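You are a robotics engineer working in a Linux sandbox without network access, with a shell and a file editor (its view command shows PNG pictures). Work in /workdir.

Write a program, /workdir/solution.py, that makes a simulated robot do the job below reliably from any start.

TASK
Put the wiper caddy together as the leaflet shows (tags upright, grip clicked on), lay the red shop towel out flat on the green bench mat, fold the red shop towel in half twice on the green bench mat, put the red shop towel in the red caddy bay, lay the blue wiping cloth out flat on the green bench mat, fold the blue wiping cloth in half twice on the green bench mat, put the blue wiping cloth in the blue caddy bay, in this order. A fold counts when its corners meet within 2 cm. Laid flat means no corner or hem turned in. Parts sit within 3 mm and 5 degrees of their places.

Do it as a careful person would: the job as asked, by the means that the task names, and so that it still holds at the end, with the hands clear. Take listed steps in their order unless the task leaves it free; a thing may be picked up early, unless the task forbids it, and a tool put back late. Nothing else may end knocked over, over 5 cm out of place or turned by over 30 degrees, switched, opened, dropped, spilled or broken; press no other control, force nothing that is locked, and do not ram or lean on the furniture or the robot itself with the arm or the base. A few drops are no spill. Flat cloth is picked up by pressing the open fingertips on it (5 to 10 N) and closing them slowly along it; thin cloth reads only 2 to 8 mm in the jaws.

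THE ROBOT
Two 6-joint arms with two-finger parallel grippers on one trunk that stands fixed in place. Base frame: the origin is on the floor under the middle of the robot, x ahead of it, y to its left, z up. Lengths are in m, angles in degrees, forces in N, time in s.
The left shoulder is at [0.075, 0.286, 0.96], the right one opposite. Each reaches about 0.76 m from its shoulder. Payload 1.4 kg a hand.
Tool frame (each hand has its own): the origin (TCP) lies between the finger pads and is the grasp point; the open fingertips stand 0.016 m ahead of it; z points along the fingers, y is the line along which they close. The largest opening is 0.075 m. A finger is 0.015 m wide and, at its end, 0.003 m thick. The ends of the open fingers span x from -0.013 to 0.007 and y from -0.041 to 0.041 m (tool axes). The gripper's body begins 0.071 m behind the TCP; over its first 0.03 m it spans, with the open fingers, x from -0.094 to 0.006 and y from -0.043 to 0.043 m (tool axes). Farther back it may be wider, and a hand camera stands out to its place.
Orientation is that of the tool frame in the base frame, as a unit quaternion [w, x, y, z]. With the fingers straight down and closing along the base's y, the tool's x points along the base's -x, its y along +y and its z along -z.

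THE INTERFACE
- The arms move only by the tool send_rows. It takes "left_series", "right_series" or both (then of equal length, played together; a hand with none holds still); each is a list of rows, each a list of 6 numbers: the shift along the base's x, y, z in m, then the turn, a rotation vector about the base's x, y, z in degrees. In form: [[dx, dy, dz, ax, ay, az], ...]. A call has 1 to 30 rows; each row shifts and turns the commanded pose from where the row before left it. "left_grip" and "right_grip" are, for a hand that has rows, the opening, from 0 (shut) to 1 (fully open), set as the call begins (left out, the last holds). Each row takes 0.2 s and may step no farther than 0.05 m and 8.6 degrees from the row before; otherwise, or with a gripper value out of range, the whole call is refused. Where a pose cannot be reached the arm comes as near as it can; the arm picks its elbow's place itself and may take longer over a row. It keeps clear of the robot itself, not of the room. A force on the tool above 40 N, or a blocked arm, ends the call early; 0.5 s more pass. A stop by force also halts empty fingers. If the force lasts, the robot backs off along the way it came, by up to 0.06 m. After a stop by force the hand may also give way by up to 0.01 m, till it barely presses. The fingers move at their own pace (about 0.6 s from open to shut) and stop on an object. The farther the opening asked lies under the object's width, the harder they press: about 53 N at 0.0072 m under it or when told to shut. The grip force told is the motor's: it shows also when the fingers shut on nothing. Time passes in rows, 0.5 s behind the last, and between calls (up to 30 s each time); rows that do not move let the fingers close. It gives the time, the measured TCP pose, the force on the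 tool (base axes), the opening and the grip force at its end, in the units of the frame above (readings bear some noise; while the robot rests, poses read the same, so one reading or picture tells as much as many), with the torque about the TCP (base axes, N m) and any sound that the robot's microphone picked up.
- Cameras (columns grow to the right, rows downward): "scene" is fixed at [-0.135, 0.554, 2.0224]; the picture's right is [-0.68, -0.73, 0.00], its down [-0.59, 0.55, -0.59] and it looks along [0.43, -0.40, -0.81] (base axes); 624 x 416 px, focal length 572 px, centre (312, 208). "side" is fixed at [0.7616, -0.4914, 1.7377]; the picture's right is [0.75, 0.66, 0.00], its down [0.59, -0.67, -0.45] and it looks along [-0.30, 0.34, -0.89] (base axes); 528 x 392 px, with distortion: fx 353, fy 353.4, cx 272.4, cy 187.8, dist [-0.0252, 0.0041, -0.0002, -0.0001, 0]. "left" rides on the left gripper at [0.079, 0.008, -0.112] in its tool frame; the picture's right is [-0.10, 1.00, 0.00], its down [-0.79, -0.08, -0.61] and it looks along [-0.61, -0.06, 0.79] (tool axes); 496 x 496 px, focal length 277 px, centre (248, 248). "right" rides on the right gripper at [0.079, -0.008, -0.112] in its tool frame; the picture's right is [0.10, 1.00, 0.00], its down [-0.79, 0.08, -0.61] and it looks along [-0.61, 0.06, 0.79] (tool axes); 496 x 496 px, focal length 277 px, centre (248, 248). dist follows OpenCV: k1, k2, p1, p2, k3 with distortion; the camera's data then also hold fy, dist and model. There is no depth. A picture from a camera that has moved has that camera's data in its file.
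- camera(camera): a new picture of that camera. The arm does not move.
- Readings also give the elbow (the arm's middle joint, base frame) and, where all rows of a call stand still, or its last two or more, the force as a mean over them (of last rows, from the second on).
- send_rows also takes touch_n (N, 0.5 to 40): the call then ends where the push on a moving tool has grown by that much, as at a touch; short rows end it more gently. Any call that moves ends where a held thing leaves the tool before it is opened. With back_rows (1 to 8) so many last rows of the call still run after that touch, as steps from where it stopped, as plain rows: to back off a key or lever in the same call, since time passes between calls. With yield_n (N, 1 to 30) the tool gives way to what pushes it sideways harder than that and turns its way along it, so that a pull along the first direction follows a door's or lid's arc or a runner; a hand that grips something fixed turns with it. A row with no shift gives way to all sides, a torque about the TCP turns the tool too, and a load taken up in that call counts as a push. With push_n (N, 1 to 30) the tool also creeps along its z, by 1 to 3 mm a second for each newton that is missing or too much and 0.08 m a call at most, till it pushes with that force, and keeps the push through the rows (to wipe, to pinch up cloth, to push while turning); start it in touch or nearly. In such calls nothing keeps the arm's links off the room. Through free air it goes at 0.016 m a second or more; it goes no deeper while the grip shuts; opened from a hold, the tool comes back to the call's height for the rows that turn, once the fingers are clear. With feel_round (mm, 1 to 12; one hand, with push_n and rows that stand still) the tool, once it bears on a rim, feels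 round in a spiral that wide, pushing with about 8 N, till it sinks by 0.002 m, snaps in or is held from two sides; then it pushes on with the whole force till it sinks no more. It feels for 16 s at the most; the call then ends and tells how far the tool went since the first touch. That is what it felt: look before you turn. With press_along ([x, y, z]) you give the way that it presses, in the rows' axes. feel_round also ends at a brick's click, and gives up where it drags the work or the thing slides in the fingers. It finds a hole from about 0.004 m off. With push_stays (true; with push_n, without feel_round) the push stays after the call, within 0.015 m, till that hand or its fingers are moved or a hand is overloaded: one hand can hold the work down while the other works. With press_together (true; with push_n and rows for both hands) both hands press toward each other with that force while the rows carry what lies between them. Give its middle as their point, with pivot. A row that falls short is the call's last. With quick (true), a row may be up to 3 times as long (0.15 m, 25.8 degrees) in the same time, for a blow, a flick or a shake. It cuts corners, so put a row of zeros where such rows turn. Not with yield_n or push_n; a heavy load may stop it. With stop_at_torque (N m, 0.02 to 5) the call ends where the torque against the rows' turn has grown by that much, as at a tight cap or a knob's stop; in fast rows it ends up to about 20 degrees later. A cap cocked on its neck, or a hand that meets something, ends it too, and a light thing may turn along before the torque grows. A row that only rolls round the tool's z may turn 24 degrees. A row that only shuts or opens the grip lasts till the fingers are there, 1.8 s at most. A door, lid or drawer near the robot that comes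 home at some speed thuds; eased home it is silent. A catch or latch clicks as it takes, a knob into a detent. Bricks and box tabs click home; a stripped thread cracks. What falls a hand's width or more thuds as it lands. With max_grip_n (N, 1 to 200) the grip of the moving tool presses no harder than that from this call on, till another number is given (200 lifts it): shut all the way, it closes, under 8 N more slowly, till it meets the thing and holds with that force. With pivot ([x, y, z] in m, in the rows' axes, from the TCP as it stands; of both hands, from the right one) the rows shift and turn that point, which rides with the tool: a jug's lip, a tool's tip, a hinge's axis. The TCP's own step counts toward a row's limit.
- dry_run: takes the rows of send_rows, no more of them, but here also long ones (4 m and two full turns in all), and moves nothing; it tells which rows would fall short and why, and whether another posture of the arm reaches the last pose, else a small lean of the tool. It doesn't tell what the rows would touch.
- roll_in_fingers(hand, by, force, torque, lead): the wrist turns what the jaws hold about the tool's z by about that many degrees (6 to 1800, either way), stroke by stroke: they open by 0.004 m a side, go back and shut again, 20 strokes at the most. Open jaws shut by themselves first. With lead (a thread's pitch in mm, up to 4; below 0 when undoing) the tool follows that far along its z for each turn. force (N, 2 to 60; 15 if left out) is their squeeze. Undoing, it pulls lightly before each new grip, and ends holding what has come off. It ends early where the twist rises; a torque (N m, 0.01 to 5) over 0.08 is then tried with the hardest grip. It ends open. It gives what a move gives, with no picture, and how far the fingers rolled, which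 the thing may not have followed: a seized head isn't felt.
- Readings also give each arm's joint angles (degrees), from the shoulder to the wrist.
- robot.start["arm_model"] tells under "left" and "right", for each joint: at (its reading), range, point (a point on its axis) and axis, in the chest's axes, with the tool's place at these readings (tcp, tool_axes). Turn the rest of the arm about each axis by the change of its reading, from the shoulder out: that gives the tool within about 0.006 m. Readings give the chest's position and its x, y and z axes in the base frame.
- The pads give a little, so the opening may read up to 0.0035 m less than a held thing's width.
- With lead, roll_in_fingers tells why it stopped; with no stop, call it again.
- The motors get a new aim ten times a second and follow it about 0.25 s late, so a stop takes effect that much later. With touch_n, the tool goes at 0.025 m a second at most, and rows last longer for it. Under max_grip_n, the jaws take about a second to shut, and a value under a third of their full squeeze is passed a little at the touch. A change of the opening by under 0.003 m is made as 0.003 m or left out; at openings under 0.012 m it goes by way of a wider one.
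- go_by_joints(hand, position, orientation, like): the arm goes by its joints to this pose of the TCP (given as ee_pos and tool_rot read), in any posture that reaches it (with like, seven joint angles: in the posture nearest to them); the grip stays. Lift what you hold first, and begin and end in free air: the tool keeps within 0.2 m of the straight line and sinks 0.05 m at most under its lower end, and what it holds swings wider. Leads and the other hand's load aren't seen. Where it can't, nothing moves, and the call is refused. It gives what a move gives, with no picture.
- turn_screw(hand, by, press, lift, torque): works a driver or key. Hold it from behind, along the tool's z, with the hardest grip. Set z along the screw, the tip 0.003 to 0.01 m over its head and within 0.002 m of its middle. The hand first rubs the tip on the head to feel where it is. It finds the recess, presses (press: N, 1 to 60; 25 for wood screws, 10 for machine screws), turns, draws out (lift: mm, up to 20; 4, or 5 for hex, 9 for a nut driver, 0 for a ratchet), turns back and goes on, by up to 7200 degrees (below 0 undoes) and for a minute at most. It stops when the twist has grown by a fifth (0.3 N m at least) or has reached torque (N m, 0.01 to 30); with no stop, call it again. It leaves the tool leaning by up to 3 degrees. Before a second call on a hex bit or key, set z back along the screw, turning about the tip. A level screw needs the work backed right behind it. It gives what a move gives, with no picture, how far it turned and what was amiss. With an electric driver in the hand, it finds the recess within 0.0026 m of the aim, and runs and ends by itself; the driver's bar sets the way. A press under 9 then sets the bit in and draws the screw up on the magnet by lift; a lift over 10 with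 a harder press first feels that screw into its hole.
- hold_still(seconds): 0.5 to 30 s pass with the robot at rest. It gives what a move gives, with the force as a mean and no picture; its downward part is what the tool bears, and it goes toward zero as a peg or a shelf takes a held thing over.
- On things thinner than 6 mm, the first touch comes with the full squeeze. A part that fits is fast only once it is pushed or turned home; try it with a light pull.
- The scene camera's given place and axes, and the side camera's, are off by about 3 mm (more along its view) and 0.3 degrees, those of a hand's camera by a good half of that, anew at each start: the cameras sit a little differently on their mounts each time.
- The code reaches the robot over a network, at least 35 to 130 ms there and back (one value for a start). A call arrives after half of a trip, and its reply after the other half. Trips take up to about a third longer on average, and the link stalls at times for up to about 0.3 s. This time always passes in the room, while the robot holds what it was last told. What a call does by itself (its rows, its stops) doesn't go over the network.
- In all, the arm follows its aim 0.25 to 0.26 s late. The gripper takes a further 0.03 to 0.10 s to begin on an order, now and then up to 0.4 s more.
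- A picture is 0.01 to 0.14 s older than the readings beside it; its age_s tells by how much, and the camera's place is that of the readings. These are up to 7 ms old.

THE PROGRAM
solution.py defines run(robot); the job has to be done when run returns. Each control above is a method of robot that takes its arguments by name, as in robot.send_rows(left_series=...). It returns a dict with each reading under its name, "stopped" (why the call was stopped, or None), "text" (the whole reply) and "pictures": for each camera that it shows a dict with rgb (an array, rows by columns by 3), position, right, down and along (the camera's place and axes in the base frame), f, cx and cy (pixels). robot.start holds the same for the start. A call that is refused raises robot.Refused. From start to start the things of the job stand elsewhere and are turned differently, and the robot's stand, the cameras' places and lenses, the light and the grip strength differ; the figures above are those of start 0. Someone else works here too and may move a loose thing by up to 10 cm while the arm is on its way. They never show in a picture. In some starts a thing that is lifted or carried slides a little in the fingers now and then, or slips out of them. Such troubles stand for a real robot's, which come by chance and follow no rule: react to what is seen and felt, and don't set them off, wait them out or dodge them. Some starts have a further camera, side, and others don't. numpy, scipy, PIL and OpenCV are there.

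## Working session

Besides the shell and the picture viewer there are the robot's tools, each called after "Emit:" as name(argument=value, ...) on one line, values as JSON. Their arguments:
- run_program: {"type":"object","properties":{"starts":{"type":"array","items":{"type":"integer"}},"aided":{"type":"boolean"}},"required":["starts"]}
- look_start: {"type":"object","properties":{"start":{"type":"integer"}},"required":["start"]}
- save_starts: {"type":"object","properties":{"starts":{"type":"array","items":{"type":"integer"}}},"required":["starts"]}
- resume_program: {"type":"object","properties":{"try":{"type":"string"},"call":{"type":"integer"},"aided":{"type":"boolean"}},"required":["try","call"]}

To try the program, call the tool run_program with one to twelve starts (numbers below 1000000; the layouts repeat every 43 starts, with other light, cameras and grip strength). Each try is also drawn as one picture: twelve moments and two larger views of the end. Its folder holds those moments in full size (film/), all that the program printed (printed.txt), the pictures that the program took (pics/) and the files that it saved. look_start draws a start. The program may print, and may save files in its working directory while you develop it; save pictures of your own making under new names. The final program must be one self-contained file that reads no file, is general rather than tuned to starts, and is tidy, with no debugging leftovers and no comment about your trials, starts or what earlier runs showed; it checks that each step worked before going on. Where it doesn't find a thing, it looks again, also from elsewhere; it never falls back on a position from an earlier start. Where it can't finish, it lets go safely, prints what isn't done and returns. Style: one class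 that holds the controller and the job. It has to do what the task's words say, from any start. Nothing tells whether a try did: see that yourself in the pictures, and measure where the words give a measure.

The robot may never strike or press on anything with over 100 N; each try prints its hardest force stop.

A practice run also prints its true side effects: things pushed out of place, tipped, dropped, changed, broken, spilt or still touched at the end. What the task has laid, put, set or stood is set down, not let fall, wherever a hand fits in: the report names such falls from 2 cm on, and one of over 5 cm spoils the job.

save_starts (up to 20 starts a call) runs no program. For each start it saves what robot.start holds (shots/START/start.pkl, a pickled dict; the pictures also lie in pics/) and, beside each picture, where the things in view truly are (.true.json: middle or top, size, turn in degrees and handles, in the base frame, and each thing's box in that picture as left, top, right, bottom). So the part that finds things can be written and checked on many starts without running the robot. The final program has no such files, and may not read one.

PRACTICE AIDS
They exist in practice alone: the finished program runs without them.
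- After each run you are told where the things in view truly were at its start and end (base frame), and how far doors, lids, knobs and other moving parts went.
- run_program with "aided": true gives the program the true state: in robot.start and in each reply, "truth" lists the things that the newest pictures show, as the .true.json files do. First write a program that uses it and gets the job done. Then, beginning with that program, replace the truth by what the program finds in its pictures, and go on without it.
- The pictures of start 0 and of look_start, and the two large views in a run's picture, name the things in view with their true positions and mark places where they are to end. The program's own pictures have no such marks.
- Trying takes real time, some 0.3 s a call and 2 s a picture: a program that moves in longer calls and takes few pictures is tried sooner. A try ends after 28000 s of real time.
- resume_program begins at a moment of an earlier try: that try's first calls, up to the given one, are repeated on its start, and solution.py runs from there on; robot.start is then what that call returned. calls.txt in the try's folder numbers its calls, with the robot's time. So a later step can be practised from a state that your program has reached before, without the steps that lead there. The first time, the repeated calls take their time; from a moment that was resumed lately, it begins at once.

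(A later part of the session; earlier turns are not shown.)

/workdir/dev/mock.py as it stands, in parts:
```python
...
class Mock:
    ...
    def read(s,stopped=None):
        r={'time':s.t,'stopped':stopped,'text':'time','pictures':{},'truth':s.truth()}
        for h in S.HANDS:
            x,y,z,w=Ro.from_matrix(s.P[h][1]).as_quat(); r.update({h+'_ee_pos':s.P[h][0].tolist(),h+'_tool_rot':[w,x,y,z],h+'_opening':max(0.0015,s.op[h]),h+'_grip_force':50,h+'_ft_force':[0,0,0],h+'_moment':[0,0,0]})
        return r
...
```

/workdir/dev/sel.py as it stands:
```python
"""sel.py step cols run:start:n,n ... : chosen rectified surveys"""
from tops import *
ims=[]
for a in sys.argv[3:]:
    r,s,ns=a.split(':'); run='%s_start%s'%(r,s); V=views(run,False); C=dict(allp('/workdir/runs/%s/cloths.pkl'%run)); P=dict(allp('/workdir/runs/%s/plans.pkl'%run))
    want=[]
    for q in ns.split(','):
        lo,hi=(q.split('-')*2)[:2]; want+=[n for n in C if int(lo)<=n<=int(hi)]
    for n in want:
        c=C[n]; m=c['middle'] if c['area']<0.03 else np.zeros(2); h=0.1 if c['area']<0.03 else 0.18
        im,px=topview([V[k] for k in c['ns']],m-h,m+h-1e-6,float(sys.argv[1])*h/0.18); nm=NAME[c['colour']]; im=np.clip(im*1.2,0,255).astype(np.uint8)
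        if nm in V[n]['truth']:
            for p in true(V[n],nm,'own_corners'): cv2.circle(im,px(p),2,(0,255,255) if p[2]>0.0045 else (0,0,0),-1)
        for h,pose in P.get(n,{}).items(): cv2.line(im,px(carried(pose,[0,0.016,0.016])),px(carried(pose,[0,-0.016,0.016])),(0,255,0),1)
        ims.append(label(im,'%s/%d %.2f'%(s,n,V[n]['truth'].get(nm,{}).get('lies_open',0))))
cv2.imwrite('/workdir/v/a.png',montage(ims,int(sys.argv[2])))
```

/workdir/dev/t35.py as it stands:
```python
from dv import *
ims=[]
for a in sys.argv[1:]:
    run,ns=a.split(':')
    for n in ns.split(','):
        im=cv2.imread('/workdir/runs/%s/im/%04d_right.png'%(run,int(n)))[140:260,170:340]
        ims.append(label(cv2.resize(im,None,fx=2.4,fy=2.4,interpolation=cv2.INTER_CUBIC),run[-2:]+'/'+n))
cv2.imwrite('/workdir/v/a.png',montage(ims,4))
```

```bash
cd /workdir; sed -n 180,222p runs/046_start102/dev.txt | cut -c1-150 | grep -v edges | head -30; cat exp/r.py; ls dev exp
```

```text
HANG top [[-97, 150, 3], [-96, 152, 3], [-94, -126, 3], [-98, -125, 8]] [  2.   6. 275. 276. 277. 278.]
### MARK seen call 137 real 646 sim 245.8
ACT fold2
138 park 9r 2s t=249 | l [-171.9, 436.2, 251.5] e[-0.1, -2.3, 1.4] F[-0.2, -0.2, -0.1] op 0.0/42  
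139 hover 10r 2s t=252 | r [-94.9, 14.7, 34.9] e[1.3, 1.0, -0.6] F[-0.1, 0.6, 0.2] op 36.0/0 {'max_grip_n': 200} 
141 press 5r 4s t=254 | r [-97.1, 14.0, 23.5] e[8.6, 7.2, 8.6] F[1.2, 1.0, 5.4] op 36.0/0  
PINCH probe 12.6 0.0 -6.5 2.1 0.4
143 take_hems 3r 4s t=255 | r [-86.2, 13.8, 23.5] e[-2.8, 3.1, 4.6] F[-2.5, -1.5, 2.7] op 36.0/0  
PINCH push 1.1 1.1
144 take_hems 3r 3s t=256 | r [-107.9, 10.8, 29.4] e[0.1, -2.0, -4.0] F[-1.8, -0.7, 0.3] op 36.0/0  
145 press 4r 3s t=258 | r [-106.0, 13.6, 21.4] e[1.8, 3.9, 2.8] F[-0.6, -0.4, 1.7] op 36.0/0  
PINCH probe -0.3 8.0 -2.5 -0.0 0.0
147 take_hems 2r 3s t=259 | r [-105.2, 13.3, 30.3] e[-0.1, -0.4, -3.1] F[1.9, 2.2, -0.6] op 36.0/0  
148 press 4r 3s t=260 | r [-101.0, 12.9, 22.0] e[3.2, 4.4, 4.4] F[0.0, 0.5, 2.0] op 36.0/0  
PINCH probe 6.2 0.0 -4.0 0.5 -0.6
150 take_hems 3r 4s t=262 | r [-91.7, 12.7, 22.3] e[-6.6, 1.3, 1.0] F[-1.1, 0.6, 1.9] op 36.0/0  
151 take_hems 1r 3s t=263 | r [-87.2, 12.2, 23.5] e[-4.8, 0.7, 2.3] F[-0.2, -0.6, 1.2] op 36.0/0  
PINCH push 2.7 -1.8
152 take_hems 3r 4s t=264 | r [-105.6, 11.9, 29.2] e[-0.1, -0.9, -4.2] F[0.0, -0.1, 0.2] op 36.0/0  
153 press 4r 2s t=265 | r [-103.7, 12.6, 21.3] e[1.9, 3.7, 2.5] F[-0.6, -0.8, 4.2] op 36.0/0  
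PINCH probe -7.0 0.0 6.5 -0.1 -0.9
155 take_hems 2r 2s t=267 | r [-97.1, 13.1, 29.2] e[-1.1, -0.7, -4.2] F[-1.6, -2.0, -0.1] op 36.0/0  
156 press 4r 3s t=268 | r [-90.4, 13.4, 23.4] e[3.5, 4.9, 5.0] F[-0.5, 0.0, 1.5] op 36.0/0  
PINCH probe 10.8 0.0 2.0 2.0 -0.1
158 take_hems 3r 5s t=270 | r [-77.5, 12.5, 24.4] e[-3.8, 0.6, 2.2] F[-0.5, -0.8, -0.1] op 36.0/0  
PINCH push -0.9 -0.9
159 take_hems 3r 4s t=271 | r [-100.2, 10.5, 30.3] e[-0.7, -2.3, -3.1] F[0.5, 1.0, 0.0] op 36.0/0  
160 press 4r 3s t=272 | r [-96.7, 13.3, 21.4] e[2.4, 2.8, 3.8] F[-1.5, -0.9, 2.5] op 35.8/0  
PINCH probe -8.5 0.0 15.0 -0.0 -0.2
162 take_hems 2r 3s t=274 | r [-89.2, 12.8, 30.9] e[-1.6, -1.1, -2.5] F[-0.5, -0.9, 0.1] op 36.0/0  
class Late(Exception): pass
def run(robot):
    j=Dev(robot); j.calibrate(); j.mark('cal'); mock='mock' in os.getcwd()
    s=int(os.getcwd().split('start')[-1]); j.random=np.random.default_rng(s)
    j.taut=(0.0,0.006)[s//2%2]; j.slack=0.015; say('VAR',j.taut)
    survey=j.survey
    def timed(c):
        r=survey(c)
        if j.reading['time']>620 and not j.pics and not lies_flat(r): raise Late
        return r
    Dev.survey=lambda self,c: timed(c)
    try:
        for col in ('red','blue')[::1-2*(s%2)]:
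            j.nm=NAME[col]; say('ACT',col); j.put_away(col)
    except (Late,RuntimeError) as e:
        say('END',repr(e))
        if mock:
            cloth=survey(col); j.stretch(cloth,1); j.stretch(cloth,-1); j.fold_once(cloth); j.fold_again(cloth); j.stow(cloth); j.lies_in_bay(col); Dev.survey=lambda self,c: survey(c); j.fetch_back(col)
dev:
__pycache__
acts.py
base0.py
cal004.pkl
cal004b.pkl
crop.py
devtail.py
dv.py
ed.py
f2.py
go.sh
guard.py
hands.py
im.py
kin.py
last.sh
lib.py
logbot.py
m.py
mock.py
p1.py
parts.py
pin.py
rect.py
roll.py
see.sh
see2.sh
sel.py
seq.sh
sim0.py
t1.py
t10.py
t11.py
t12.py
t13.py
t14.py
t15.py
t16.py
t17.py
t18.py
t19.py
t2.py
t20.py
t21.py
t22.py
t23.py
t24.py
t25.py
t3.py
t30.py
t31.py
t32.py
t33.py
t34.py
t35.py
t36.py
t4.py
t5.py
t6.py
t7.py
t8.py
t9.py
tips.py
tops.py
vis0.py
zc.py
zz.py

exp:
batch042.py
batch1.py
common.py
e1.py
e10.py
e11.py
e12.py
e13.py
e14.py
e15.py
e16.py
e17.py
e18.py
e19.py
e2.py
e20.py
e3.py
e4.py
e5.py
e6.py
e7.py
e8.py
e9.py
r.py
```

```bash
cd /workdir/dev; ls ../runs/046_start102/im | sed -n 1,200p | tr '\n' ' ' | cut -c1-1500; cat devtail.py
```

```text
0000_left.png 0000_right.png 0000_scene.png 0000_side.png 0002_scene.png 0003_side.png 0005_left.png 0007_left.png 0009_left.png 0011_left.png 0014_right.png 0016_right.png 0018_right.png 0020_right.png 0022_right.png 0023_right.png 0025_scene.png 0026_side.png 0028_left.png 0039_left.png 0040_right.png 0055_left.png 0056_right.png 0058_left.png 0071_left.png 0072_right.png 0074_left.png 0088_left.png 0089_right.png 0096_left.png 0097_right.png 0099_left.png 0112_left.png 0113_right.png 0115_left.png 0122_left.png 0123_right.png 0125_left.png 0131_left.png 0136_left.png 0137_right.png 0140_right.png 0142_right.png 0146_right.png 0149_right.png 0154_right.png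 0157_right.png 0161_right.png 0164_right.png 0171_left.png 0172_right.png 0184_left.png 0185_right.png 0187_left.png 0200_left.png 0201_right.png 0212_left.png 0213_right.png 0215_left.png 0226_left.png 0227_right.png 0229_left.png 0241_left.png 0242_right.png 0253_left.png 0254_right.png 0256_left.png 0267_left.png 0268_right.png 0282_left.png 0283_right.png 0285_left.png 0292_left.png 0293_right.png 0295_left.png 0301_left.png 0302_right.png 0304_left.png 0310_left.png 0315_left.png 0316_right.png 0319_right.png 0321_right.png 0325_right.png 0328_right.png 0331_right.png 0335_right.png 0338_right.png 0342_right.png 0346_right.png 0352_left.png 0353_right.png 0365_left.png 0366_right.png 0368_left.png 

# ======================= development harness (not part of the final program)
import sys, pickle, time, os, traceback, builtins
sys.path.insert(0, '/workdir/dev')
from logbot import Log
np.set_printoptions(precision=4, suppress=True, linewidth=200)
cv2.setNumThreads(1)
def say(*a):
    with open('dev.txt', 'a') as f: builtins.print(*a, file=f)
class Dev(CaddyJob):
    def __init__(self, robot):
        self.robot = Log(robot); self.reading = robot.start
        if 'right' in robot.start['pictures'] and 'left' in robot.start['pictures']: super().__init__(self.robot)
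        self.t0 = time.time(); os.makedirs('st', exist_ok=True)
    def state(self): return {k: v for k, v in self.__dict__.items() if k not in ('robot', 'reading', 't0', 'overview')}
    def mark(self, name=''):
        pickle.dump(self.state(), open('st/%04d.pkl' % self.robot.n, 'wb')); say('### MARK', name, 'call', self.robot.n, 'real %.0f' % (time.time() - self.t0), 'sim', self.reading.get('time'))
    def restore(self, run, call):
        self.__dict__.update(pickle.load(open('/workdir/runs/%s/st/%04d.pkl' % (run, call), 'rb'))); self.robot.n = call; self.overview = []; self.__dict__.setdefault('parts', {}); self.__dict__.setdefault('leaflet', (np.array([0.25,0,0.0]), turn(Y,30))); self.__dict__.setdefault('gains', {n: np.ones(3, np.float32) for n in ('left','right','scene','side')})
    def send(self, paths, openings=None, **options):
        t = time.time(); goal = {h: p[-1] for h, p in paths.items()}; ok = super().send(paths, openings, **options); r = self.reading
        who = [f.name for f in traceback.extract_stack()[:-1] if f.name not in ('send', 'move', 'shift', 'set_fingers')][-1]
        say(self.robot.n, who, '%dr %.0fs t=%.0f' % (len(next(iter(paths.values()))), time.time() - t, r['time']), *['| %s %s e%s F%s op %.1f/%.0f' % (h[0], (self.pose(h)[0] * 1000).round(1).tolist(), ((self.read_pose(h)[0] - goal[h][0]) * 1000).round(1).tolist(), r[h + '_ft_force'], r[h + '_opening'] * 1000, r[h + '_grip_force']) for h in paths], options or '', '' if ok else 'STOP %s' % r['stopped'])
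        extra = [l for l in r['text'].split('\n') if not l.startswith(('time', 'left_', 'right_', 'chest', 'left joints', 'right joints', 'stops so far'))]
        if extra: say('    >>', extra)
        return ok
    def picture(self, name):
        view = super().picture(name); view['n'] = self.robot.n; self.keep(view); return view
    def keep(self, view):
        with open('views.pkl', 'ab') as f: pickle.dump(dict({k: v for k, v in view.items() if not (isinstance(v, np.ndarray) and v.size > 1000)}, gain=self.gains[view['name']], bench=self.bench, caddy=self.caddy, truth=dict(self.robot.truth), hands={h: (self.pose(h), self.opening(h)) for h in HANDS}), f)
    def look(self, hand):
        before = self.pose(hand); view = super().look(hand); self.keep(view)
        say(self.robot.n, 'look', hand, 'support', view['support'], 'innov', ((view['tool'][0] - before[0]) * 1000).round(1), np.degrees(to_rotvec(view['tool'][1] @ before[1].T)).round(2), '' if not self.caddy else 'caddy %s %.2f' % ((self.caddy[0][:2] * 1000).round(1), heading(self.caddy[1][:, 0])))
        return view
    def true(self, name, key='centre'):
        return np.array(self.robot.truth[name][key]) - np.array(self.robot.truth['green bench mat']['top']) + MAT_TOP * Z
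    def report(self, name, held=None):
        self.picture('right')
        t = self.robot.truth; n = {'grip': 'carry grip'}.get(name, name); o = ''
        if 'wiper caddy' in t:
            c = t['wiper caddy']; R = turn(Z, c['yaw'] + 90); p = R.T @ (np.array(t[n]['centre']) - c['centre']) + [0, 0.004, 0.025 - PART_SIZE[name][2] / 2] - PART_SEAT[name][0]
            o = 'true %s yaw %.0f tilt %s caddy %s' % ((turn(Z, -PART_SEAT[name][1]) @ p * 1000).round(0), wrap(t[n].get('yaw', 0) - c['yaw'] - 90 - PART_SEAT[name][1], 180), t[n].get('tilt'), (self.true('wiper caddy')[:2] * 1000 - [40, -301]).round())
        if held:
            b = compose(inverse(self.seat_of(name)), compose(self.pose('right'), held)); o += ' belief %s %s' % ((b[0] * 1000).round(1), np.degrees(to_rotvec(b[1])).round(1))
        say('REPORT', self.robot.n, name, o)
NAME = {'red': 'red shop towel', 'blue': 'blue wiping cloth'}
def _plan(self, P): pickle.dump((self.seen_n, P), open('plans.pkl', 'ab'))
def _shot(self, t, cams=('left',)):
    if not self.pics: return
    for h in cams: self.picture(h)
    self.corners(t)
def _corners(self, t):
    c = self.true(self.nm, 'own_corners'); say('HANG', t, (c*1000).round().astype(int).tolist(), np.sort(length(c[:, None] - c[None])[np.triu_indices(4, 1)] * 1000).round())
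def _whole(self, colour, views):
    n0 = self.robot.n; cloth = CaddyJob.whole_cloth(self, colour, views); self.nm = NAME[colour]; self.seen_n = self.robot.n
    if cloth:
        cloth['ns'] = [v['n'] for v in views]; pickle.dump((self.robot.n, cloth), open('cloths.pkl', 'ab'))
        try: f = [np.round(x * 1000).astype(int).tolist() for x in (rectangle_faults(cloth, 0, 0) if cloth['area'] < 0.045 else hem_faults(cloth)[1:])]
        except Exception as e: f = repr(e)
        say('TOP', self.robot.n, colour, '%.4f' % cloth['area'], self.robot.truth.get(self.nm, {}).get('lies_open'), f, 't=%.0f' % self.reading['time'])
        if self.nm in self.robot.truth: self.corners('top')
        self.mark('seen')
    return cloth
Dev.plan, Dev.shot, Dev.corners, Dev.whole_cloth = _plan, _shot, _corners, _whole
Dev.pics = False; Dev.seen_n = 0; Dev.random = np.random.default_rng(0); Dev.H = 0.014; Dev.sweep = 0.014; Dev.tilt = 7; Dev.fol = 0.028
Dev.deep = 0.017
Dev.wanted = 0.012; Dev.taut = 0.003; Dev.slack = 0.004; Dev.sweep = 0.045; Dev.spans = (0.075, 0.0); Dev.back = 0.055; Dev.empty_bays = ['red', 'blue']
```

```bash
cd /workdir/dev; python3 t35.py 046_start102:140,142,146,149,154,157,161,164,319,321,325,328,331,335,338,342
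```

```text
(no output)
```

View /workdir/v/a.png

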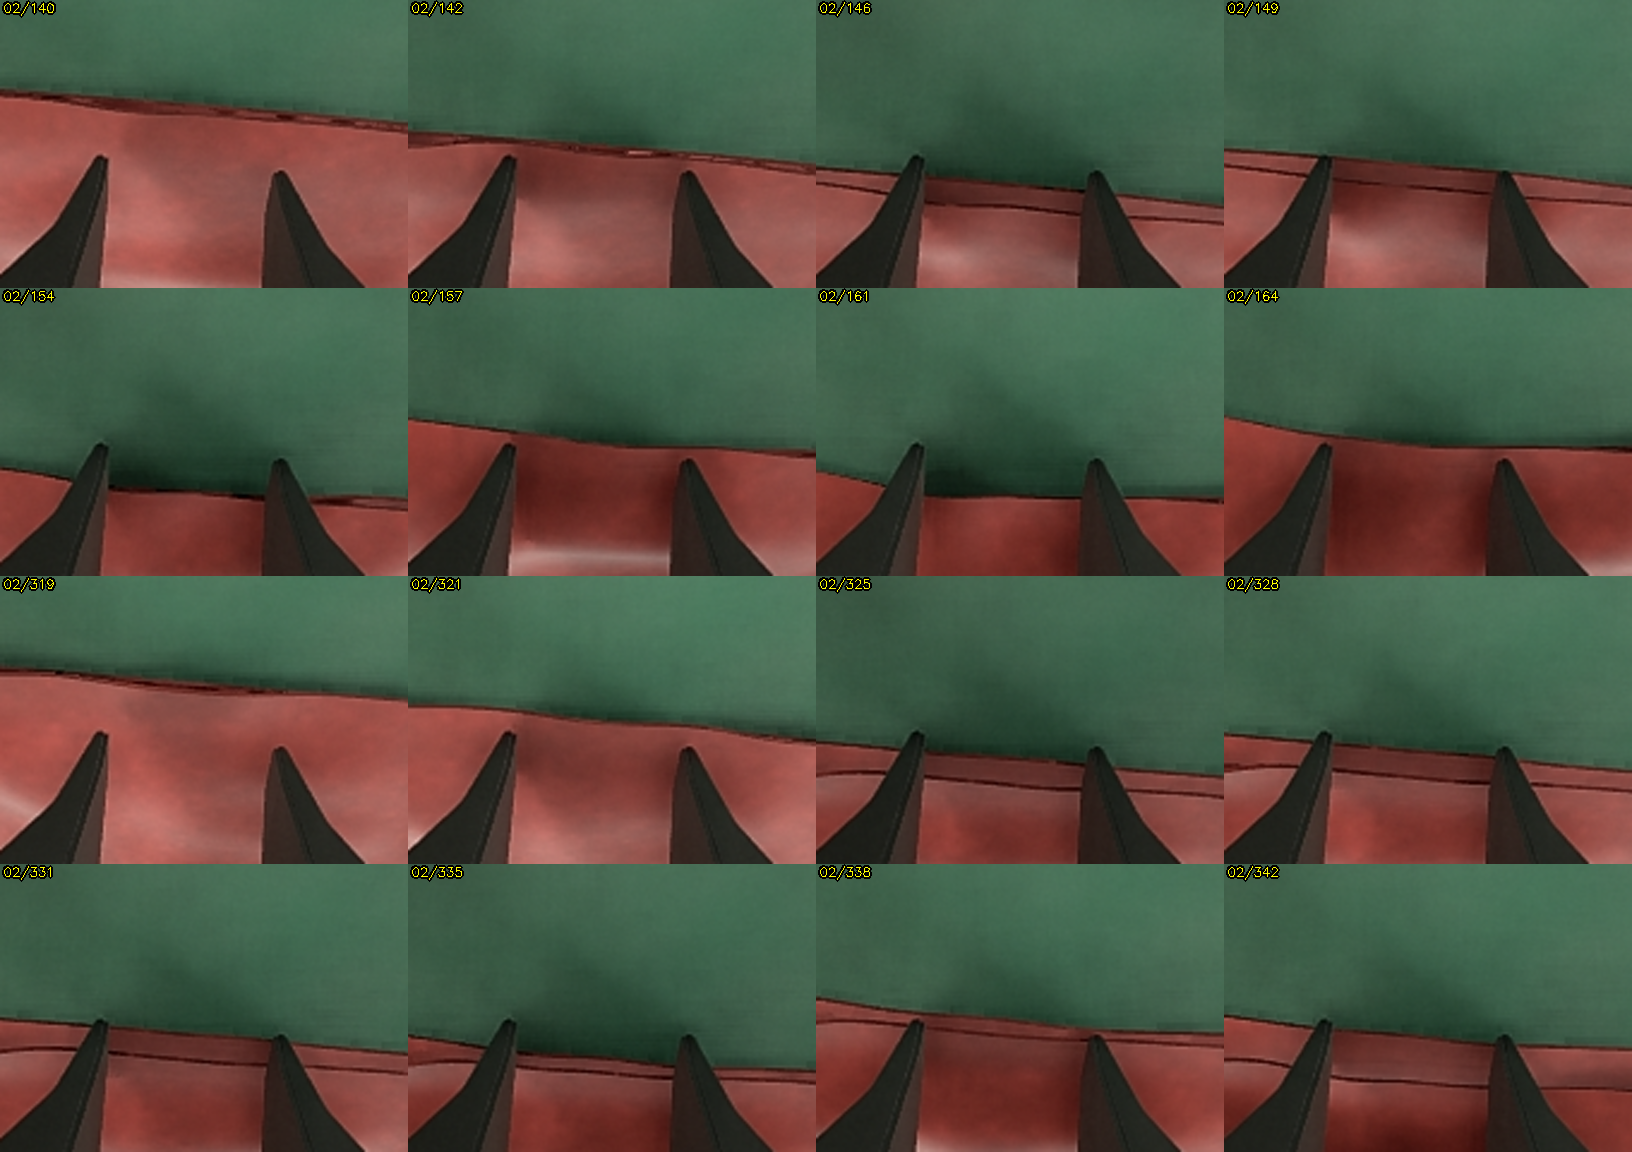

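```bash
cd /workdir; cat > /tmp/a.py <<'E'
import glob,re,numpy as np
for f in sorted(glob.glob('runs/046_*/dev.txt')):
    st=None;out=[]
    for l in open(f):
        if l.startswith('ACT fold2'):
            if out: print(f[13:17],*out)
            st='hover';out=[]
        elif l.startswith('PINCH edges') and st=='hover':
            low0=np.median([float(x) for x in re.findall(r'\[(.*?)\]',l)[0].split()]);low=low0;st='F'
        elif ' press ' in l and st: F=float(re.search(r'F\[.*?, .*?, (.*?)\]',l).group(1))
        elif l.startswith('PINCH probe'):
            v=[float(x) for x in l.split()[2:]]
            out.append('%s:%.1f(F%.0f,l%.1f)'%(st,v[0]-(low+7-low0),F,v[2]-low0)); low=v[2]; st='r'
        elif l.startswith('PINCH push'): st='p'
    if out: print(f[13:17],*out[:4])
E
python3 /tmp/a.py | cut -c1-90; sed -n '/def aim/,/def set_fingers/p' src/20_core.py; grep -n -A8 'def pushing' src/20_core.py
```

```text
t102 F:5.6(F5,l-3.5) p:-3.8(F2,l0.5) r:-1.3(F2,l-1.0) p:-13.0(F4,l9.5) r:-5.7(F2,l5.0) p:-
t102 F:7.1(F4,l-5.0) p:-1.0(F2,l-0.5) r:-3.0(F0,l-0.5) r:-1.6(F3,l-0.5)
t103 F:5.6(F5,l-3.0) p:-1.0(F2,l-1.5) r:-0.1(F2,l-2.0)
t104 F:3.3(F3,l-3.0) p:-2.8(F1,l0.0) r:-4.1(F1,l0.0) r:-4.1(F4,l0.0)
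t105 F:3.7(F7,l-4.0) p:2.3(F4,l-4.5)
t107 F:2.7(F4,l-0.5) p:-6.3(F2,l3.0) r:-3.6(F2,l1.0)
t111 F:1.7(F6,l-3.5) p:1.1(F5,l-3.0) p:1.1(F3,l-2.0) p:-4.9(F1,l2.5)
t114 F:1.3(F4,l-2.0) p:-3.8(F1,l0.5) r:-2.8(F1,l0.0) p:-11.3(F2,l8.0) r:-8.6(F4,l6.5) p:-1
t114 F:4.2(F4,l-4.0) p:-4.2(F2,l2.0) r:0.1(F1,l-0.5) p:-13.3(F2,l11.0)
t86/ F:1.1(F2,l-2.5) p:-10.4(F0,l7.5) r:-3.0(F2,l3.5) p:-14.4(F2,l10.0)
t87/ F:4.5(F7,l-3.5) p:-3.6(F4,l1.0) r:0.9(F4,l-2.0)
t88/ F:2.6(F5,l-4.0) p:-2.5(F3,l-0.5) r:0.7(F4,l-3.0)
t89/ F:2.4(F5,l-1.5) p:-5.2(F1,l1.0) r:-0.8(F3,l-0.5) p:-4.2(F1,l0.5)
t94/ F:2.9(F6,l-2.0) p:0.7(F3,l-1.5) p:-9.4(F0,l6.0) r:-4.1(F3,l4.0) r:-8.9(F5,l4.5) r:-4.
t94/ F:3.5(F6,l-3.5) p:-3.8(F1,l0.5) r:-1.1(F2,l-2.0)
    def aim(self, hand):
        return self.to_bench(hand, self.command[hand])

    def trail(self, hand):
        """How far the tool lags behind its command."""
        return self.aim(hand)[0] - self.pose(hand)[0]

    def opening(self, hand):
        return self.reading[hand + '_opening']

    def shoulder(self, hand):
        return carried(inverse(self.bench), ARM_FOOT * [1, SIDE[hand], 1])

    def bearing(self, hand, point):
        return heading(point - self.shoulder(hand))

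    def room(self, hand, pose):
        """The least room, in degrees, that a joint has left at this pose."""
        return np.degrees(arm_joints(hand, self.to_motors(hand, pose, 1))[1])

    def within_reach(self, hand, pose, room=2.0, ahead=0.0):
        """The pose, leaning toward or away from the shoulder as little as the arm needs,
        about the point that lies so far ahead of the TCP."""
        read = self.to_motors(hand, pose, 1)
        axis = np.radians(toward(self.bearing(hand, pose[0] - pose[1] @ WRIST_TO_TCP) - 90))
        best = -np.inf, 0
        for lean in sorted(range(-40, 91, 2), key=abs):
            leaning = nudged(read, np.r_[0, 0, 0, lean * self.bench[1] @ axis], carried(read, ahead * Z))
            left = np.degrees(arm_joints(hand, leaning)[1])
            if left >= min(room, best[0] + 0.5):
                best = left, lean
            if left >= room:
                break
        return nudged(pose, np.r_[0, 0, 0, best[1] * axis], carried(pose, ahead * Z))

    def balls(self, hand, pose):
        centres, radii = arm_balls(hand, compose(self.bench, pose))
        return carried(inverse(self.bench), centres), radii

    def trunk_gap(self, hand, pose):
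        centres, radii = arm_balls(hand, compose(self.bench, pose))
        return (np.maximum(centres[:, 0] - TRUNK_FRONT, centres[:, 2] - TRUNK_TOP) - radii)[:len(HAND_BALLS) + 2].min()

    def pushing(self, hand, pose, force):
        """The command under which the soft joints hold this pose while the fingertips exert the force."""
        axes, points, tool = arm_axes(hand, arm_joints(hand, self.to_motors(hand, pose))[0])
        give = np.cross(axes, carried(tool, FINGERTIP * Z) - points) @ (self.bench[1] @ force) / JOINT_STIFFNESS
        return self.to_bench(hand, nudged(tool, give @ np.c_[np.cross(axes, tool[0] - points), axes]))

    def arm_gap(self, poses):
        """The least distance between the two arms; a hand that is not named stays where it is."""
        return ball_gap(*[self.balls(hand, poses.get(hand) or self.pose(hand)) for hand in HANDS])

    def clear_of_each_other(self, poses):
        """The poses, leaning apart about their fingertips as little as the arms need."""
        for lean in range(0, 50, 2):
            leaning = {hand: nudged(pose, np.r_[0, 0, 0, np.radians(lean) * toward(-90 - 75 * SIDE[hand])],
                                    carried(pose, FINGERTIP * Z)) for hand, pose in poses.items()}
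            if self.arm_gap(leaning) > 0.012:
                return leaning
        return poses

    def reach_down(self, hand, point, yaw=None, room=4.0):
        """The most upright pose at a point; the yaw follows the arm unless it is given."""
        point = np.asarray(point, float)
        yaw = self.bearing(hand, point) if yaw is None else yaw
        return self.within_reach(hand, (point, hand_rotation(yaw)), room)

    def tips(self, hand):
        return carried(self.pose(hand), FINGERTIP * Z)

    def tips_pose(self, hand, point, rotation):
        """A pose with the fingertips at a point, as near the rotation as the arm can reach."""
        return self.within_reach(hand, (point - FINGERTIP * rotation[:, 2], rotation), 4.0, FINGERTIP)

    # ------------------------------------------------------------ moving

    def send(self, paths, openings=None, **options):
        """Run the hands through poses given as the motors read them; tells whether they got through."""
        count = len(next(iter(paths.values())))
        for part in np.array_split(np.arange(count), -(-count // 30)):
            poses = {hand: [self.command[hand]] + [path[i] for i in part] for hand, path in paths.items()}
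            arguments = dict(options)
            for hand, path in poses.items():
                arguments[hand + '_series'] = [np.r_[b[0] - a[0], np.degrees(to_rotvec(b[1] @ a[1].T))].tolist()
                                               for a, b in zip(path, path[1:])]
            for hand, width in (openings or {}).items():
                arguments[hand + '_grip'] = float(np.clip(width / FULL_OPENING, 0, 1))
            self.note(self.robot.send_rows(**arguments))
            short = re.search(r'\brows? (\d+)', self.reading['text'])
            for hand, path in poses.items():
                if 'lies on the row' in self.reading['text']:
                    line = [nudged(a, share * np.r_[b[0] - a[0], to_rotvec(b[1] @ a[1].T)])
                            for a, b in zip(path, path[1:]) for share in np.linspace(0, 1, 21)]
                    self.command[hand] = min(line, key=lambda pose: length(pose[0] - self.reading[hand + '_ee_pos']))
                elif self.reading['stopped'] or hand + ' hand out of reach' in self.reading['text']:
                    self.command[hand] = self.read_pose(hand)
                else:
                    self.command[hand] = path[min(int(short.group(1)), len(part))] if short else path[-1]
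            if self.reading['stopped'] or short:
                return False
        return True

    def note(self, reading):
        """Take in a reading, and follow on which side of its backlash each joint lies."""
        self.reading = reading
        for hand in HANDS:
            q = arm_joints(hand, self.read_pose(hand))[0]
            self.play[hand] = np.clip(self.play[hand] + (q - self.joints[hand]) / 0.004, -1, 1)
            self.joints[hand] = q

    def wrist_state(self, hand, pose):
        """Swing and yaw of a pose, the yaw counted so that the wrist never has to pass its stop."""
        swing, yaw = swing_and_yaw(pose[1])
        middle = self.bearing(hand, pose[0] - pose[1] @ WRIST_TO_TCP)
        return np.r_[np.degrees(swing), middle + wrap(yaw - middle)]

    def move(self, goals, speed=0.2, spin=38.0, openings=None, rest=0, **options):
        """Move each hand in straight lines to its pose, or through its list of poses."""
        routes = {hand: [self.aim(hand)] + (goal if isinstance(goal, list) else [goal]) for hand, goal in goals.items()}
        paths = {hand: [] for hand in routes}
        for leg in range(len(next(iter(routes.values()))) - 1):
            ends = {hand: [np.r_[pose[0], self.wrist_state(hand, pose)] for pose in route[leg:leg + 2]]
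                    for hand, route in routes.items()}
            seconds = max(max(length(b[:3] - a[:3]) / speed, length(b[3:] - a[3:]) / spin) for a, b in ends.values())
            rows = int(seconds / 0.2 + 0.98) or 1
            for row in range(rows):
                poses = {}
                for hand, (a, b) in ends.items():
                    state = a + (b - a) * (row + 1) / rows
                    rotation = from_rotvec(np.radians(state[3:6])) @ hand_rotation(state[6])
                    out = (state[:3] - self.shoulder(hand)) * [1, 1, 0]
                    position = state[:3] + max(0, NEAREST_REACH - length(out)) * unit(out)
                    poses[hand] = self.within_reach(hand, (position, rotation), 1.0)
                for hand, pose in self.clear_of_each_other(poses).items():
                    paths[hand].append(self.inside_stops(hand, self.to_motors(hand, pose)))
        paths = self.subdivided(paths, 3 if options.get('quick') else 1)
        return self.send({hand: path + path[-1:] * rest for hand, path in paths.items()}, openings, **options)

    @staticmethod
    def inside_stops(hand, pose):
        q, room = arm_joints(hand, pose)
        return pose if room >= 0 else arm_axes(hand, np.clip(q, *JOINT_RANGE.T))[2]

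    def move_on(self, goals, **options):
        """A short move that allows for how far each tool now trails its command."""
        trail = {hand: twist_between(self.pose(hand), self.aim(hand)) for hand in goals}
        return self.move({hand: [nudged(pose, trail[hand]) for pose in (goal if isinstance(goal, list) else [goal])]
                          for hand, goal in goals.items()}, **options)

    def subdivided(self, paths, allowance):
        """The paths with further rows put in wherever a step is too long for one."""
        last = {hand: self.command[hand] for hand in paths}
        finer = {hand: [] for hand in paths}
        for poses in zip(*paths.values()):
            steps = {hand: np.r_[pose[0] - last[hand][0], to_rotvec(pose[1] @ last[hand][1].T)]
                     for hand, pose in zip(paths, poses)}
            rows = 1 + int(max(max(length(s[:3]) / 0.049, length(s[3:]) / 0.148) for s in steps.values()) / allowance)
            for hand, step in steps.items():
                finer[hand] += [nudged(last[hand], step * (row + 1) / rows) for row in range(rows)]
                last[hand] = finer[hand][-1]
        return finer

    def follow(self, steps, **options):
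        """Move through steps, each of which gives a pose for every hand that takes part."""
        return self.move({hand: [step[hand] for step in steps] for hand in steps[0]}, **options)

    def shift(self, hands, shift, **options):
        return self.move({hand: shifted(self.aim(hand), shift) for hand in hands}, **options)

    def set_fingers(self, openings, rows=1, **options):
90:    def pushing(self, hand, pose, force):
91-        """The command under which the soft joints hold this pose while the fingertips exert the force."""
92-        axes, points, tool = arm_axes(hand, arm_joints(hand, self.to_motors(hand, pose))[0])
93-        give = np.cross(axes, carried(tool, FINGERTIP * Z) - points) @ (self.bench[1] @ force) / JOINT_STIFFNESS
94-        return self.to_bench(hand, nudged(tool, give @ np.c_[np.cross(axes, tool[0] - points), axes]))
95-
96-    def arm_gap(self, poses):
97-        """The least distance between the two arms; a hand that is not named stays where it is."""
98-        return ball_gap(*[self.balls(hand, poses.get(hand) or self.pose(hand)) for hand in HANDS])
```

```bash
cd /workdir/dev; python3 sel.py 0.0015 7 046:86:122-130,325-335 046:87:97-97,120-128,279-289,312-319,340-348 046:88:173-183,208-217 046:89:226-236,261-270 046:104:172-182,315-325 046:105:119-131,245-255 046:111:291-298,321-329,351-361; grep -h TOP ../runs/046_start{87,88,111}/dev.txt | awk '$5>0.955' | cut -c1-110
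```

```text
TOP 97 blue 0.0723 0.96 [[-2, 1, 1, 2], [10, 2, -1, 37], [23, 3, 3, 5]] t=163
TOP 120 blue 0.0731 0.97 [[3, 1, 0, 4], [29, 0, 2, 6], [6, 7, 4, 9]] t=208
TOP 128 blue 0.0745 0.98 [[7, 1, 0, 3], [10, 0, 4, 12], [7, 8, 5, 7]] t=219
TOP 148 blue 0.0752 0.99 [[-1, 4, 0, 1], [11, 1, -1, -1], [5, 7, 3, 3]] t=262
TOP 155 blue 0.0754 0.99 [[-1, 2, 1, 0], [4, -3, 0, -2], [3, 4, 3, 4]] t=273
163 follow 2r 4s t=294 | l [70.7, 124.5, 28.6] e[36.1, -15.3, 5.6] F[-2.7, 0.3, 0.5] op 16.1/0 | r [29.4, -110
TOP 279 red 0.0758 1.0 [[8, -1, 2, 0], [8, 0, 0, -3], [2, 6, 3, 12]] t=476
285 survey 7r 2s t=488 | l [-150.4, 145.6, 306.4] e[-20.9, 15.1, -26.8] F[0.2, -0.2, -0.8] op 0.0/40 | r [-130
TOP 289 red 0.0756 1.0 [[7, -1, 2, 0], [8, -3, 0, -3], [2, 5, 4, 13]] t=492
TOP 183 red 0.0735 0.99 [[1, 4, 0, 0], [17, 1, -2, 5], [6, 6, 5, 8]] t=320
TOP 217 red 0.0731 0.96 [[-3, 6, 0, 0], [9, 1, 5, 1], [5, 6, 4, 7]] t=384
TOP 142 blue 0.0746 0.98 [[0, 1, -1, 2], [4, 9, 0, -2], [8, 3, 3, 4]] t=248
TOP 269 blue 0.0730 0.96 [[-3, 4, 2, -1], [1, 7, 13, -1], [7, 7, 5, 4]] t=460
TOP 291 blue 0.0745 0.99 [[-1, 4, 0, -1], [12, 7, 2, -3], [8, 10, 2, 3]] t=500
TOP 321 blue 0.0737 0.98 [[-1, 7, 0, 1], [6, -1, 22, -2], [4, 10, 3, 6]] t=550
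TOP 351 blue 0.0759 1.0 [[1, 4, -1, 0], [1, 4, -1, -1], [8, 5, 2, 2]] t=607
TOP 361 blue 0.0763 1.0 [[0, 7, -1, 0], [4, -2, -2, -2], [5, 8, 2, 2]] t=623
```

View /workdir/v/a.png

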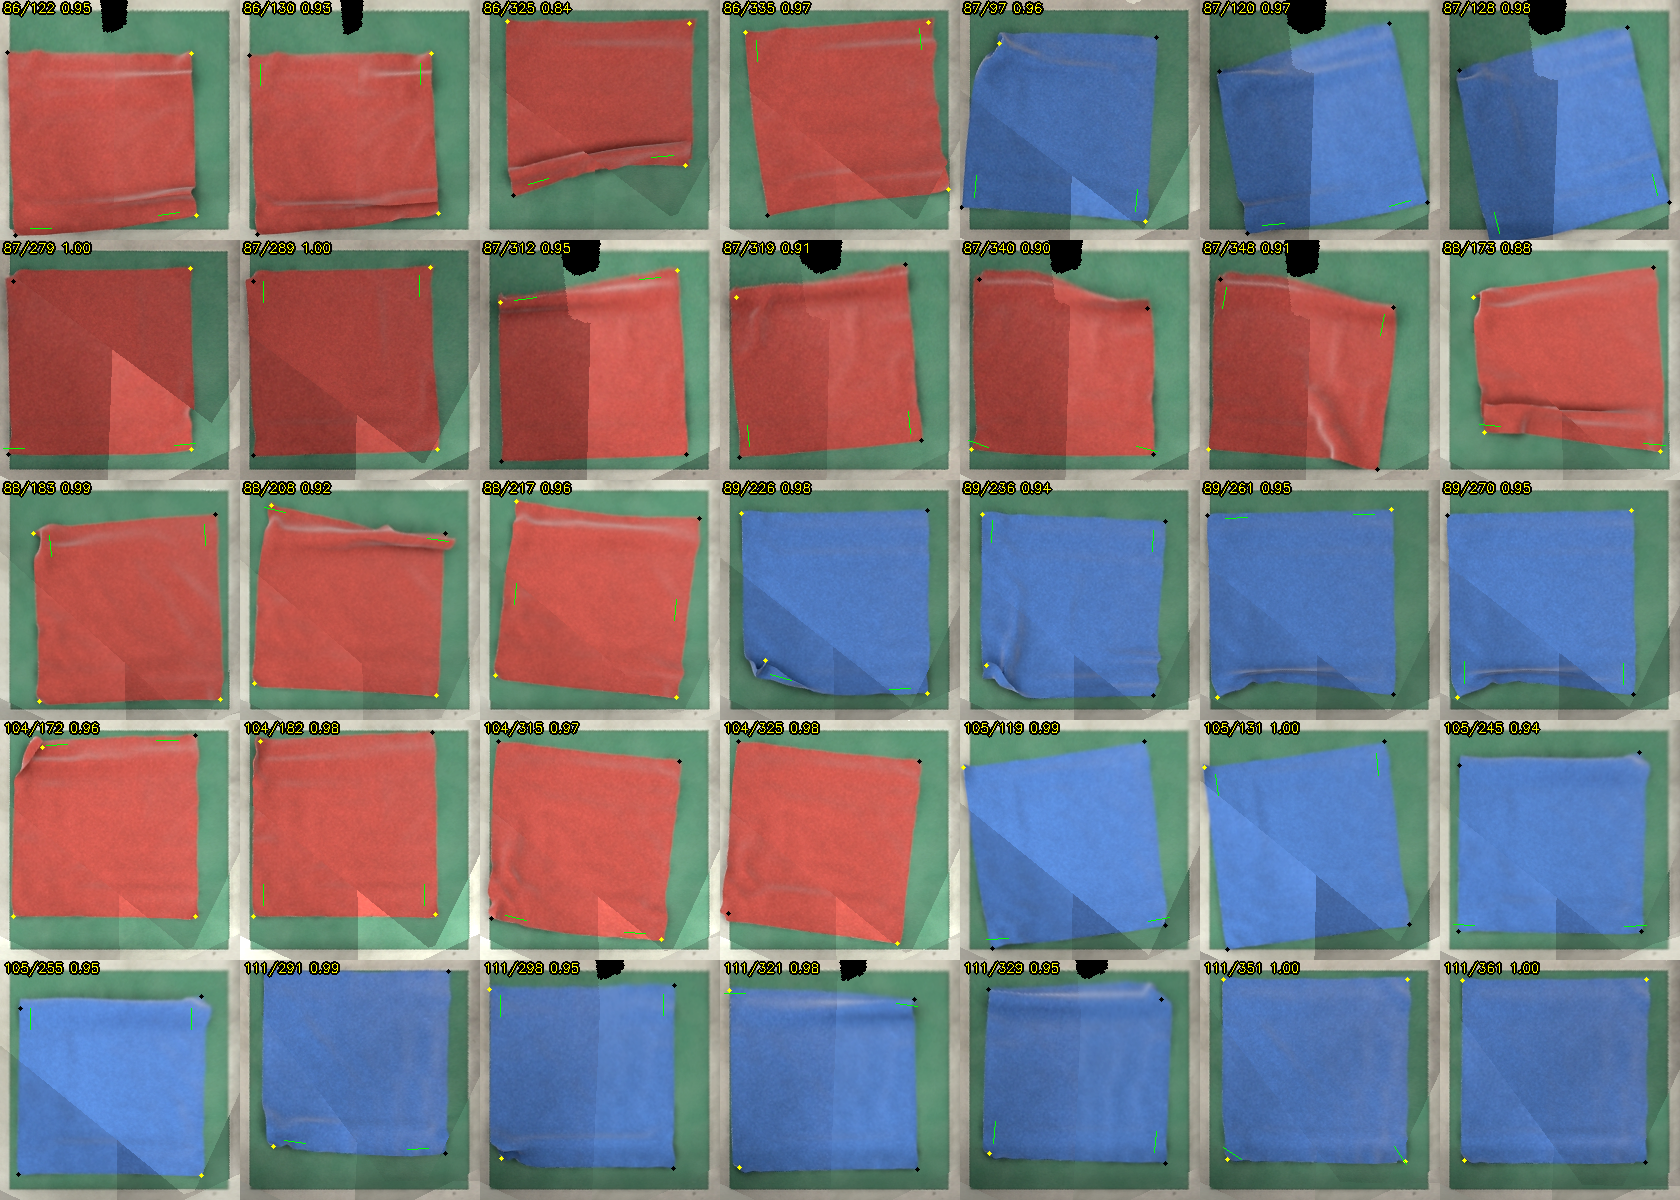

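```bash
cd /workdir; cat > /tmp/a.py <<'E'
import glob,re,numpy as np,json
for f in sorted(glob.glob('runs/046_*/dev.txt')):
    L=open(f).read().split('\n'); out=[]
    for i,l in enumerate(L):
        if l.startswith('PINCH width'):
            w=float(l.split()[2]); way=int(float(re.search(r'\] (-?1.0)',l).group(1)))
            if w<0.215: continue
            P=lambda s:[json.loads(x) for x in re.findall(r'\| [lr] (\[.*?\])',s)]
            a,b=P(L[i-1]),P(L[i+1])
            top=next((x for x in L[i:] if x.startswith('HANG top')),None); T=next((x for x in L[i:] if x.startswith('TOP')),None)
            if not top or float(T.split()[4])<0.72 or len(b)<2 or len(a)<2: continue
            c=np.array(json.loads(re.search(r'(\[\[.*\]\])',top).group(1)))
            c=c[np.argsort(c[:,0]*way)]
            tr=c[:2][np.argsort(c[:2,1])]
            out.append('%d:air%d,low%d,held%d,trail%d,%d°'%(way,(a[0][1]+a[1][1])/2,(b[0][1]+b[1][1])/2,c[2:,1].mean(),c[:2,1].mean(),np.degrees(np.arctan2(tr[0,0]-tr[1,0],tr[1,1]-tr[0,1]))))
    print(f[14:17],*out[:6])
E
python3 /tmp/a.py; sed -n 158,164p <(grep -E '^[0-9]+ ' runs/046_start87/dev.txt) >/dev/null; grep -h -B1 -A1 'STOP' runs/046_start{87,105}/dev.txt | cut -c1-330 | head -24
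```

```text
102 1:air7,low6,held1,trail-10,-1° 1:air6,low5,held11,trail-18,2°
103 -1:air6,low7,held11,trail9,0° 1:air7,low7,held10,trail15,-1°
104 1:air7,low6,held-4,trail-46,-10° 1:air5,low6,held0,trail35,0° -1:air7,low8,held10,trail-3,0°
105 -1:air5,low9,held5,trail21,4° 1:air7,low7,held5,trail7,0° -1:air8,low7,held2,trail17,3° 1:air6,low7,held6,trail4,0° -1:air7,low6,held3,trail7,5° 1:air6,low7,held8,trail3,0°
107 1:air6,low5,held18,trail-14,4° -1:air6,low7,held6,trail12,0° -1:air6,low6,held7,trail-14,1° 1:air6,low7,held1,trail5,0° -1:air7,low7,held8,trail7,3°
111 1:air4,low5,held14,trail22,-8° -1:air7,low4,held1,trail9,1° 1:air5,low5,held6,trail29,-5° -1:air9,low6,held0,trail17,4° 1:air5,low6,held5,trail1,-3° -1:air9,low4,held0,trail18,2°
114 1:air6,low6,held3,trail-4,6° -1:air8,low6,held5,trail23,-2° -1:air8,low7,held-1,trail5,0°
86/ -1:air6,low6,held8,trail4,1° 1:air5,low6,held9,trail-6,3° 1:air4,low4,held1,trail10,2° -1:air5,low7,held7,trail-7,-3° 1:air8,low6,held7,trail2,1°
87/ -1:air5,low4,held5,trail18,5° -1:air6,low6,held2,trail20,4° -1:air17,low17,held27,trail15,0° 1:air9,low9,held11,trail13,0° -1:air8,low10,held6,trail17,3° 1:air9,low8,held4,trail-15,12°
88/ -1:air5,low7,held6,trail2,10° 1:air5,low7,held-8,trail19,-6° -1:air6,low6,held6,trail0,0° 1:air6,low7,held4,trail20,-3° 1:air6,low8,held12,trail9,3°
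89/ -1:air4,low7,held-16,trail-3,0° -1:air7,low6,held-6,trail-12,1° -1:air7,low6,held-7,trail-15,0° 1:air6,low6,held-16,trail-11,-6° -1:air7,low8,held1,trail20,1° 1:air7,low6,held6,trail1,-3°
94/ -1:air7,low6,held6,trail-7,-1° -1:air5,low6,held4,trail-6,-8°
162 follow 12r 16s t=293 | l [76.0, 125.3, 38.7] e[41.4, -18.6, 19.0] F[-21.3, 5.4, 15.5] op 2.3/54 | r [29.3, -112.0, 24.8] e[-4.1, 0.2, -1.7] F[2.7, 0.8, -1.6] op 2.9/7  
163 follow 2r 4s t=294 | l [70.7, 124.5, 28.6] e[36.1, -15.3, 5.6] F[-2.7, 0.3, 0.5] op 16.1/0 | r [29.4, -110.3, 27.3] e[-4.8, -2.5, -2.1] F[-0.1, -0.9, -0.4] op 15.8/0  STOP stopped in row 2 (left hand): the force on the tool passed its limit at 46 N (the readings are from after the stop); the commanded pose is now the measure
    >> ['stopped in row 2 (left hand): the force on the tool passed its limit at 46 N (the readings are from after the stop); the commanded pose is now the measured one']
--
284 lift_off 4r 2s t=486 | l [-165.1, 176.1, 73.1] e[-27.8, 19.2, -12.1] F[1.0, -0.2, -0.8] op 0.0/41 | r [-128.7, -107.3, 80.4] e[-0.9, 2.0, -1.2] F[0.3, -0.4, -0.2] op 0.0/42  
285 survey 7r 2s t=488 | l [-150.4, 145.6, 306.4] e[-20.9, 15.1, -26.8] F[0.2, -0.2, -0.8] op 0.0/40 | r [-130.7, -126.3, 328.1] e[-0.4, 3.3, -1.9] F[-0.4, -1.6, -2.4] op 0.0/41  STOP None
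    >> ['left hand out of reach, approached as far as the arm can: row 7 (row 7: joint 4 at its end (1 is at the shoulder); short by 0.014 m and 1.0 degrees)']
--
139 press 5r 7s t=244 | l [113.6, 132.4, 24.1] e[18.8, -9.7, 21.7] F[0.5, -0.7, 3.6] op 2.1/51 | r [112.7, -118.3, 23.3] e[18.1, 12.2, 21.8] F[-0.7, 0.7, 4.1] op 2.1/51  
140 lay_out 1r 6s t=246 | l [115.6, 130.8, 28.2] e[20.9, -11.4, 26.2] F[0.0, -0.2, 0.1] op 40.1/0 | r [120.9, -118.4, 25.3] e[26.6, 11.1, 23.8] F[1.9, 1.7, 4.3] op 39.9/0  STOP None
    >> ["left hand out of reach, approached as far as the arm can: row 1 (row 1: the arm can't take that pose from this posture; short by 0.0 m and 5.0 degrees)"]
--
171 press 4r 7s t=299 | l [-136.2, 132.0, 24.0] e[-1.0, -10.5, 11.3] F[-2.0, -1.5, 10.1] op 2.5/52 | r [-133.9, -117.8, 23.5] e[-6.4, 10.8, 9.0] F[-4.4, 2.2, 8.2] op 1.5/51  
172 lay_out 1r 6s t=300 | l [-144.3, 133.7, 23.7] e[-9.1, -8.7, 10.5] F[-4.0, -0.4, 12.2] op 39.9/0 | r [-134.2, -116.3, 25.5] e[-6.9, 12.4, 11.0] F[0.9, -0.4, 0.6] op 39.5/0  STOP None
    >> ["right hand out of reach, approached as far as the arm can: row 1 (row 1: the arm can't take that pose from this posture; short by 0.0 m and 3.0 degrees)"]
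--
199 press 5r 7s t=346 | l [110.9, 133.6, 24.9] e[15.0, -10.6, 22.2] F[-2.4, -1.0, 5.6] op 2.3/51 | r [112.7, -120.4, 25.0] e[15.6, 10.2, 21.4] F[0.1, 1.2, 3.2] op 2.3/41  
200 lay_out 1r 5s t=347 | l [112.5, 132.0, 27.6] e[16.4, -13.0, 25.3] F[-0.1, 0.5, 0.3] op 40.3/0 | r [110.6, -122.3, 24.0] e[13.5, 8.4, 20.3] F[-0.7, 0.9, 5.7] op 40.3/0  STOP None
    >> ["left hand out of reach, approached as far as the arm can: row 1 (row 1: the arm can't take that pose from this posture; short by 0.0 m and 4.0 degrees)"]
```

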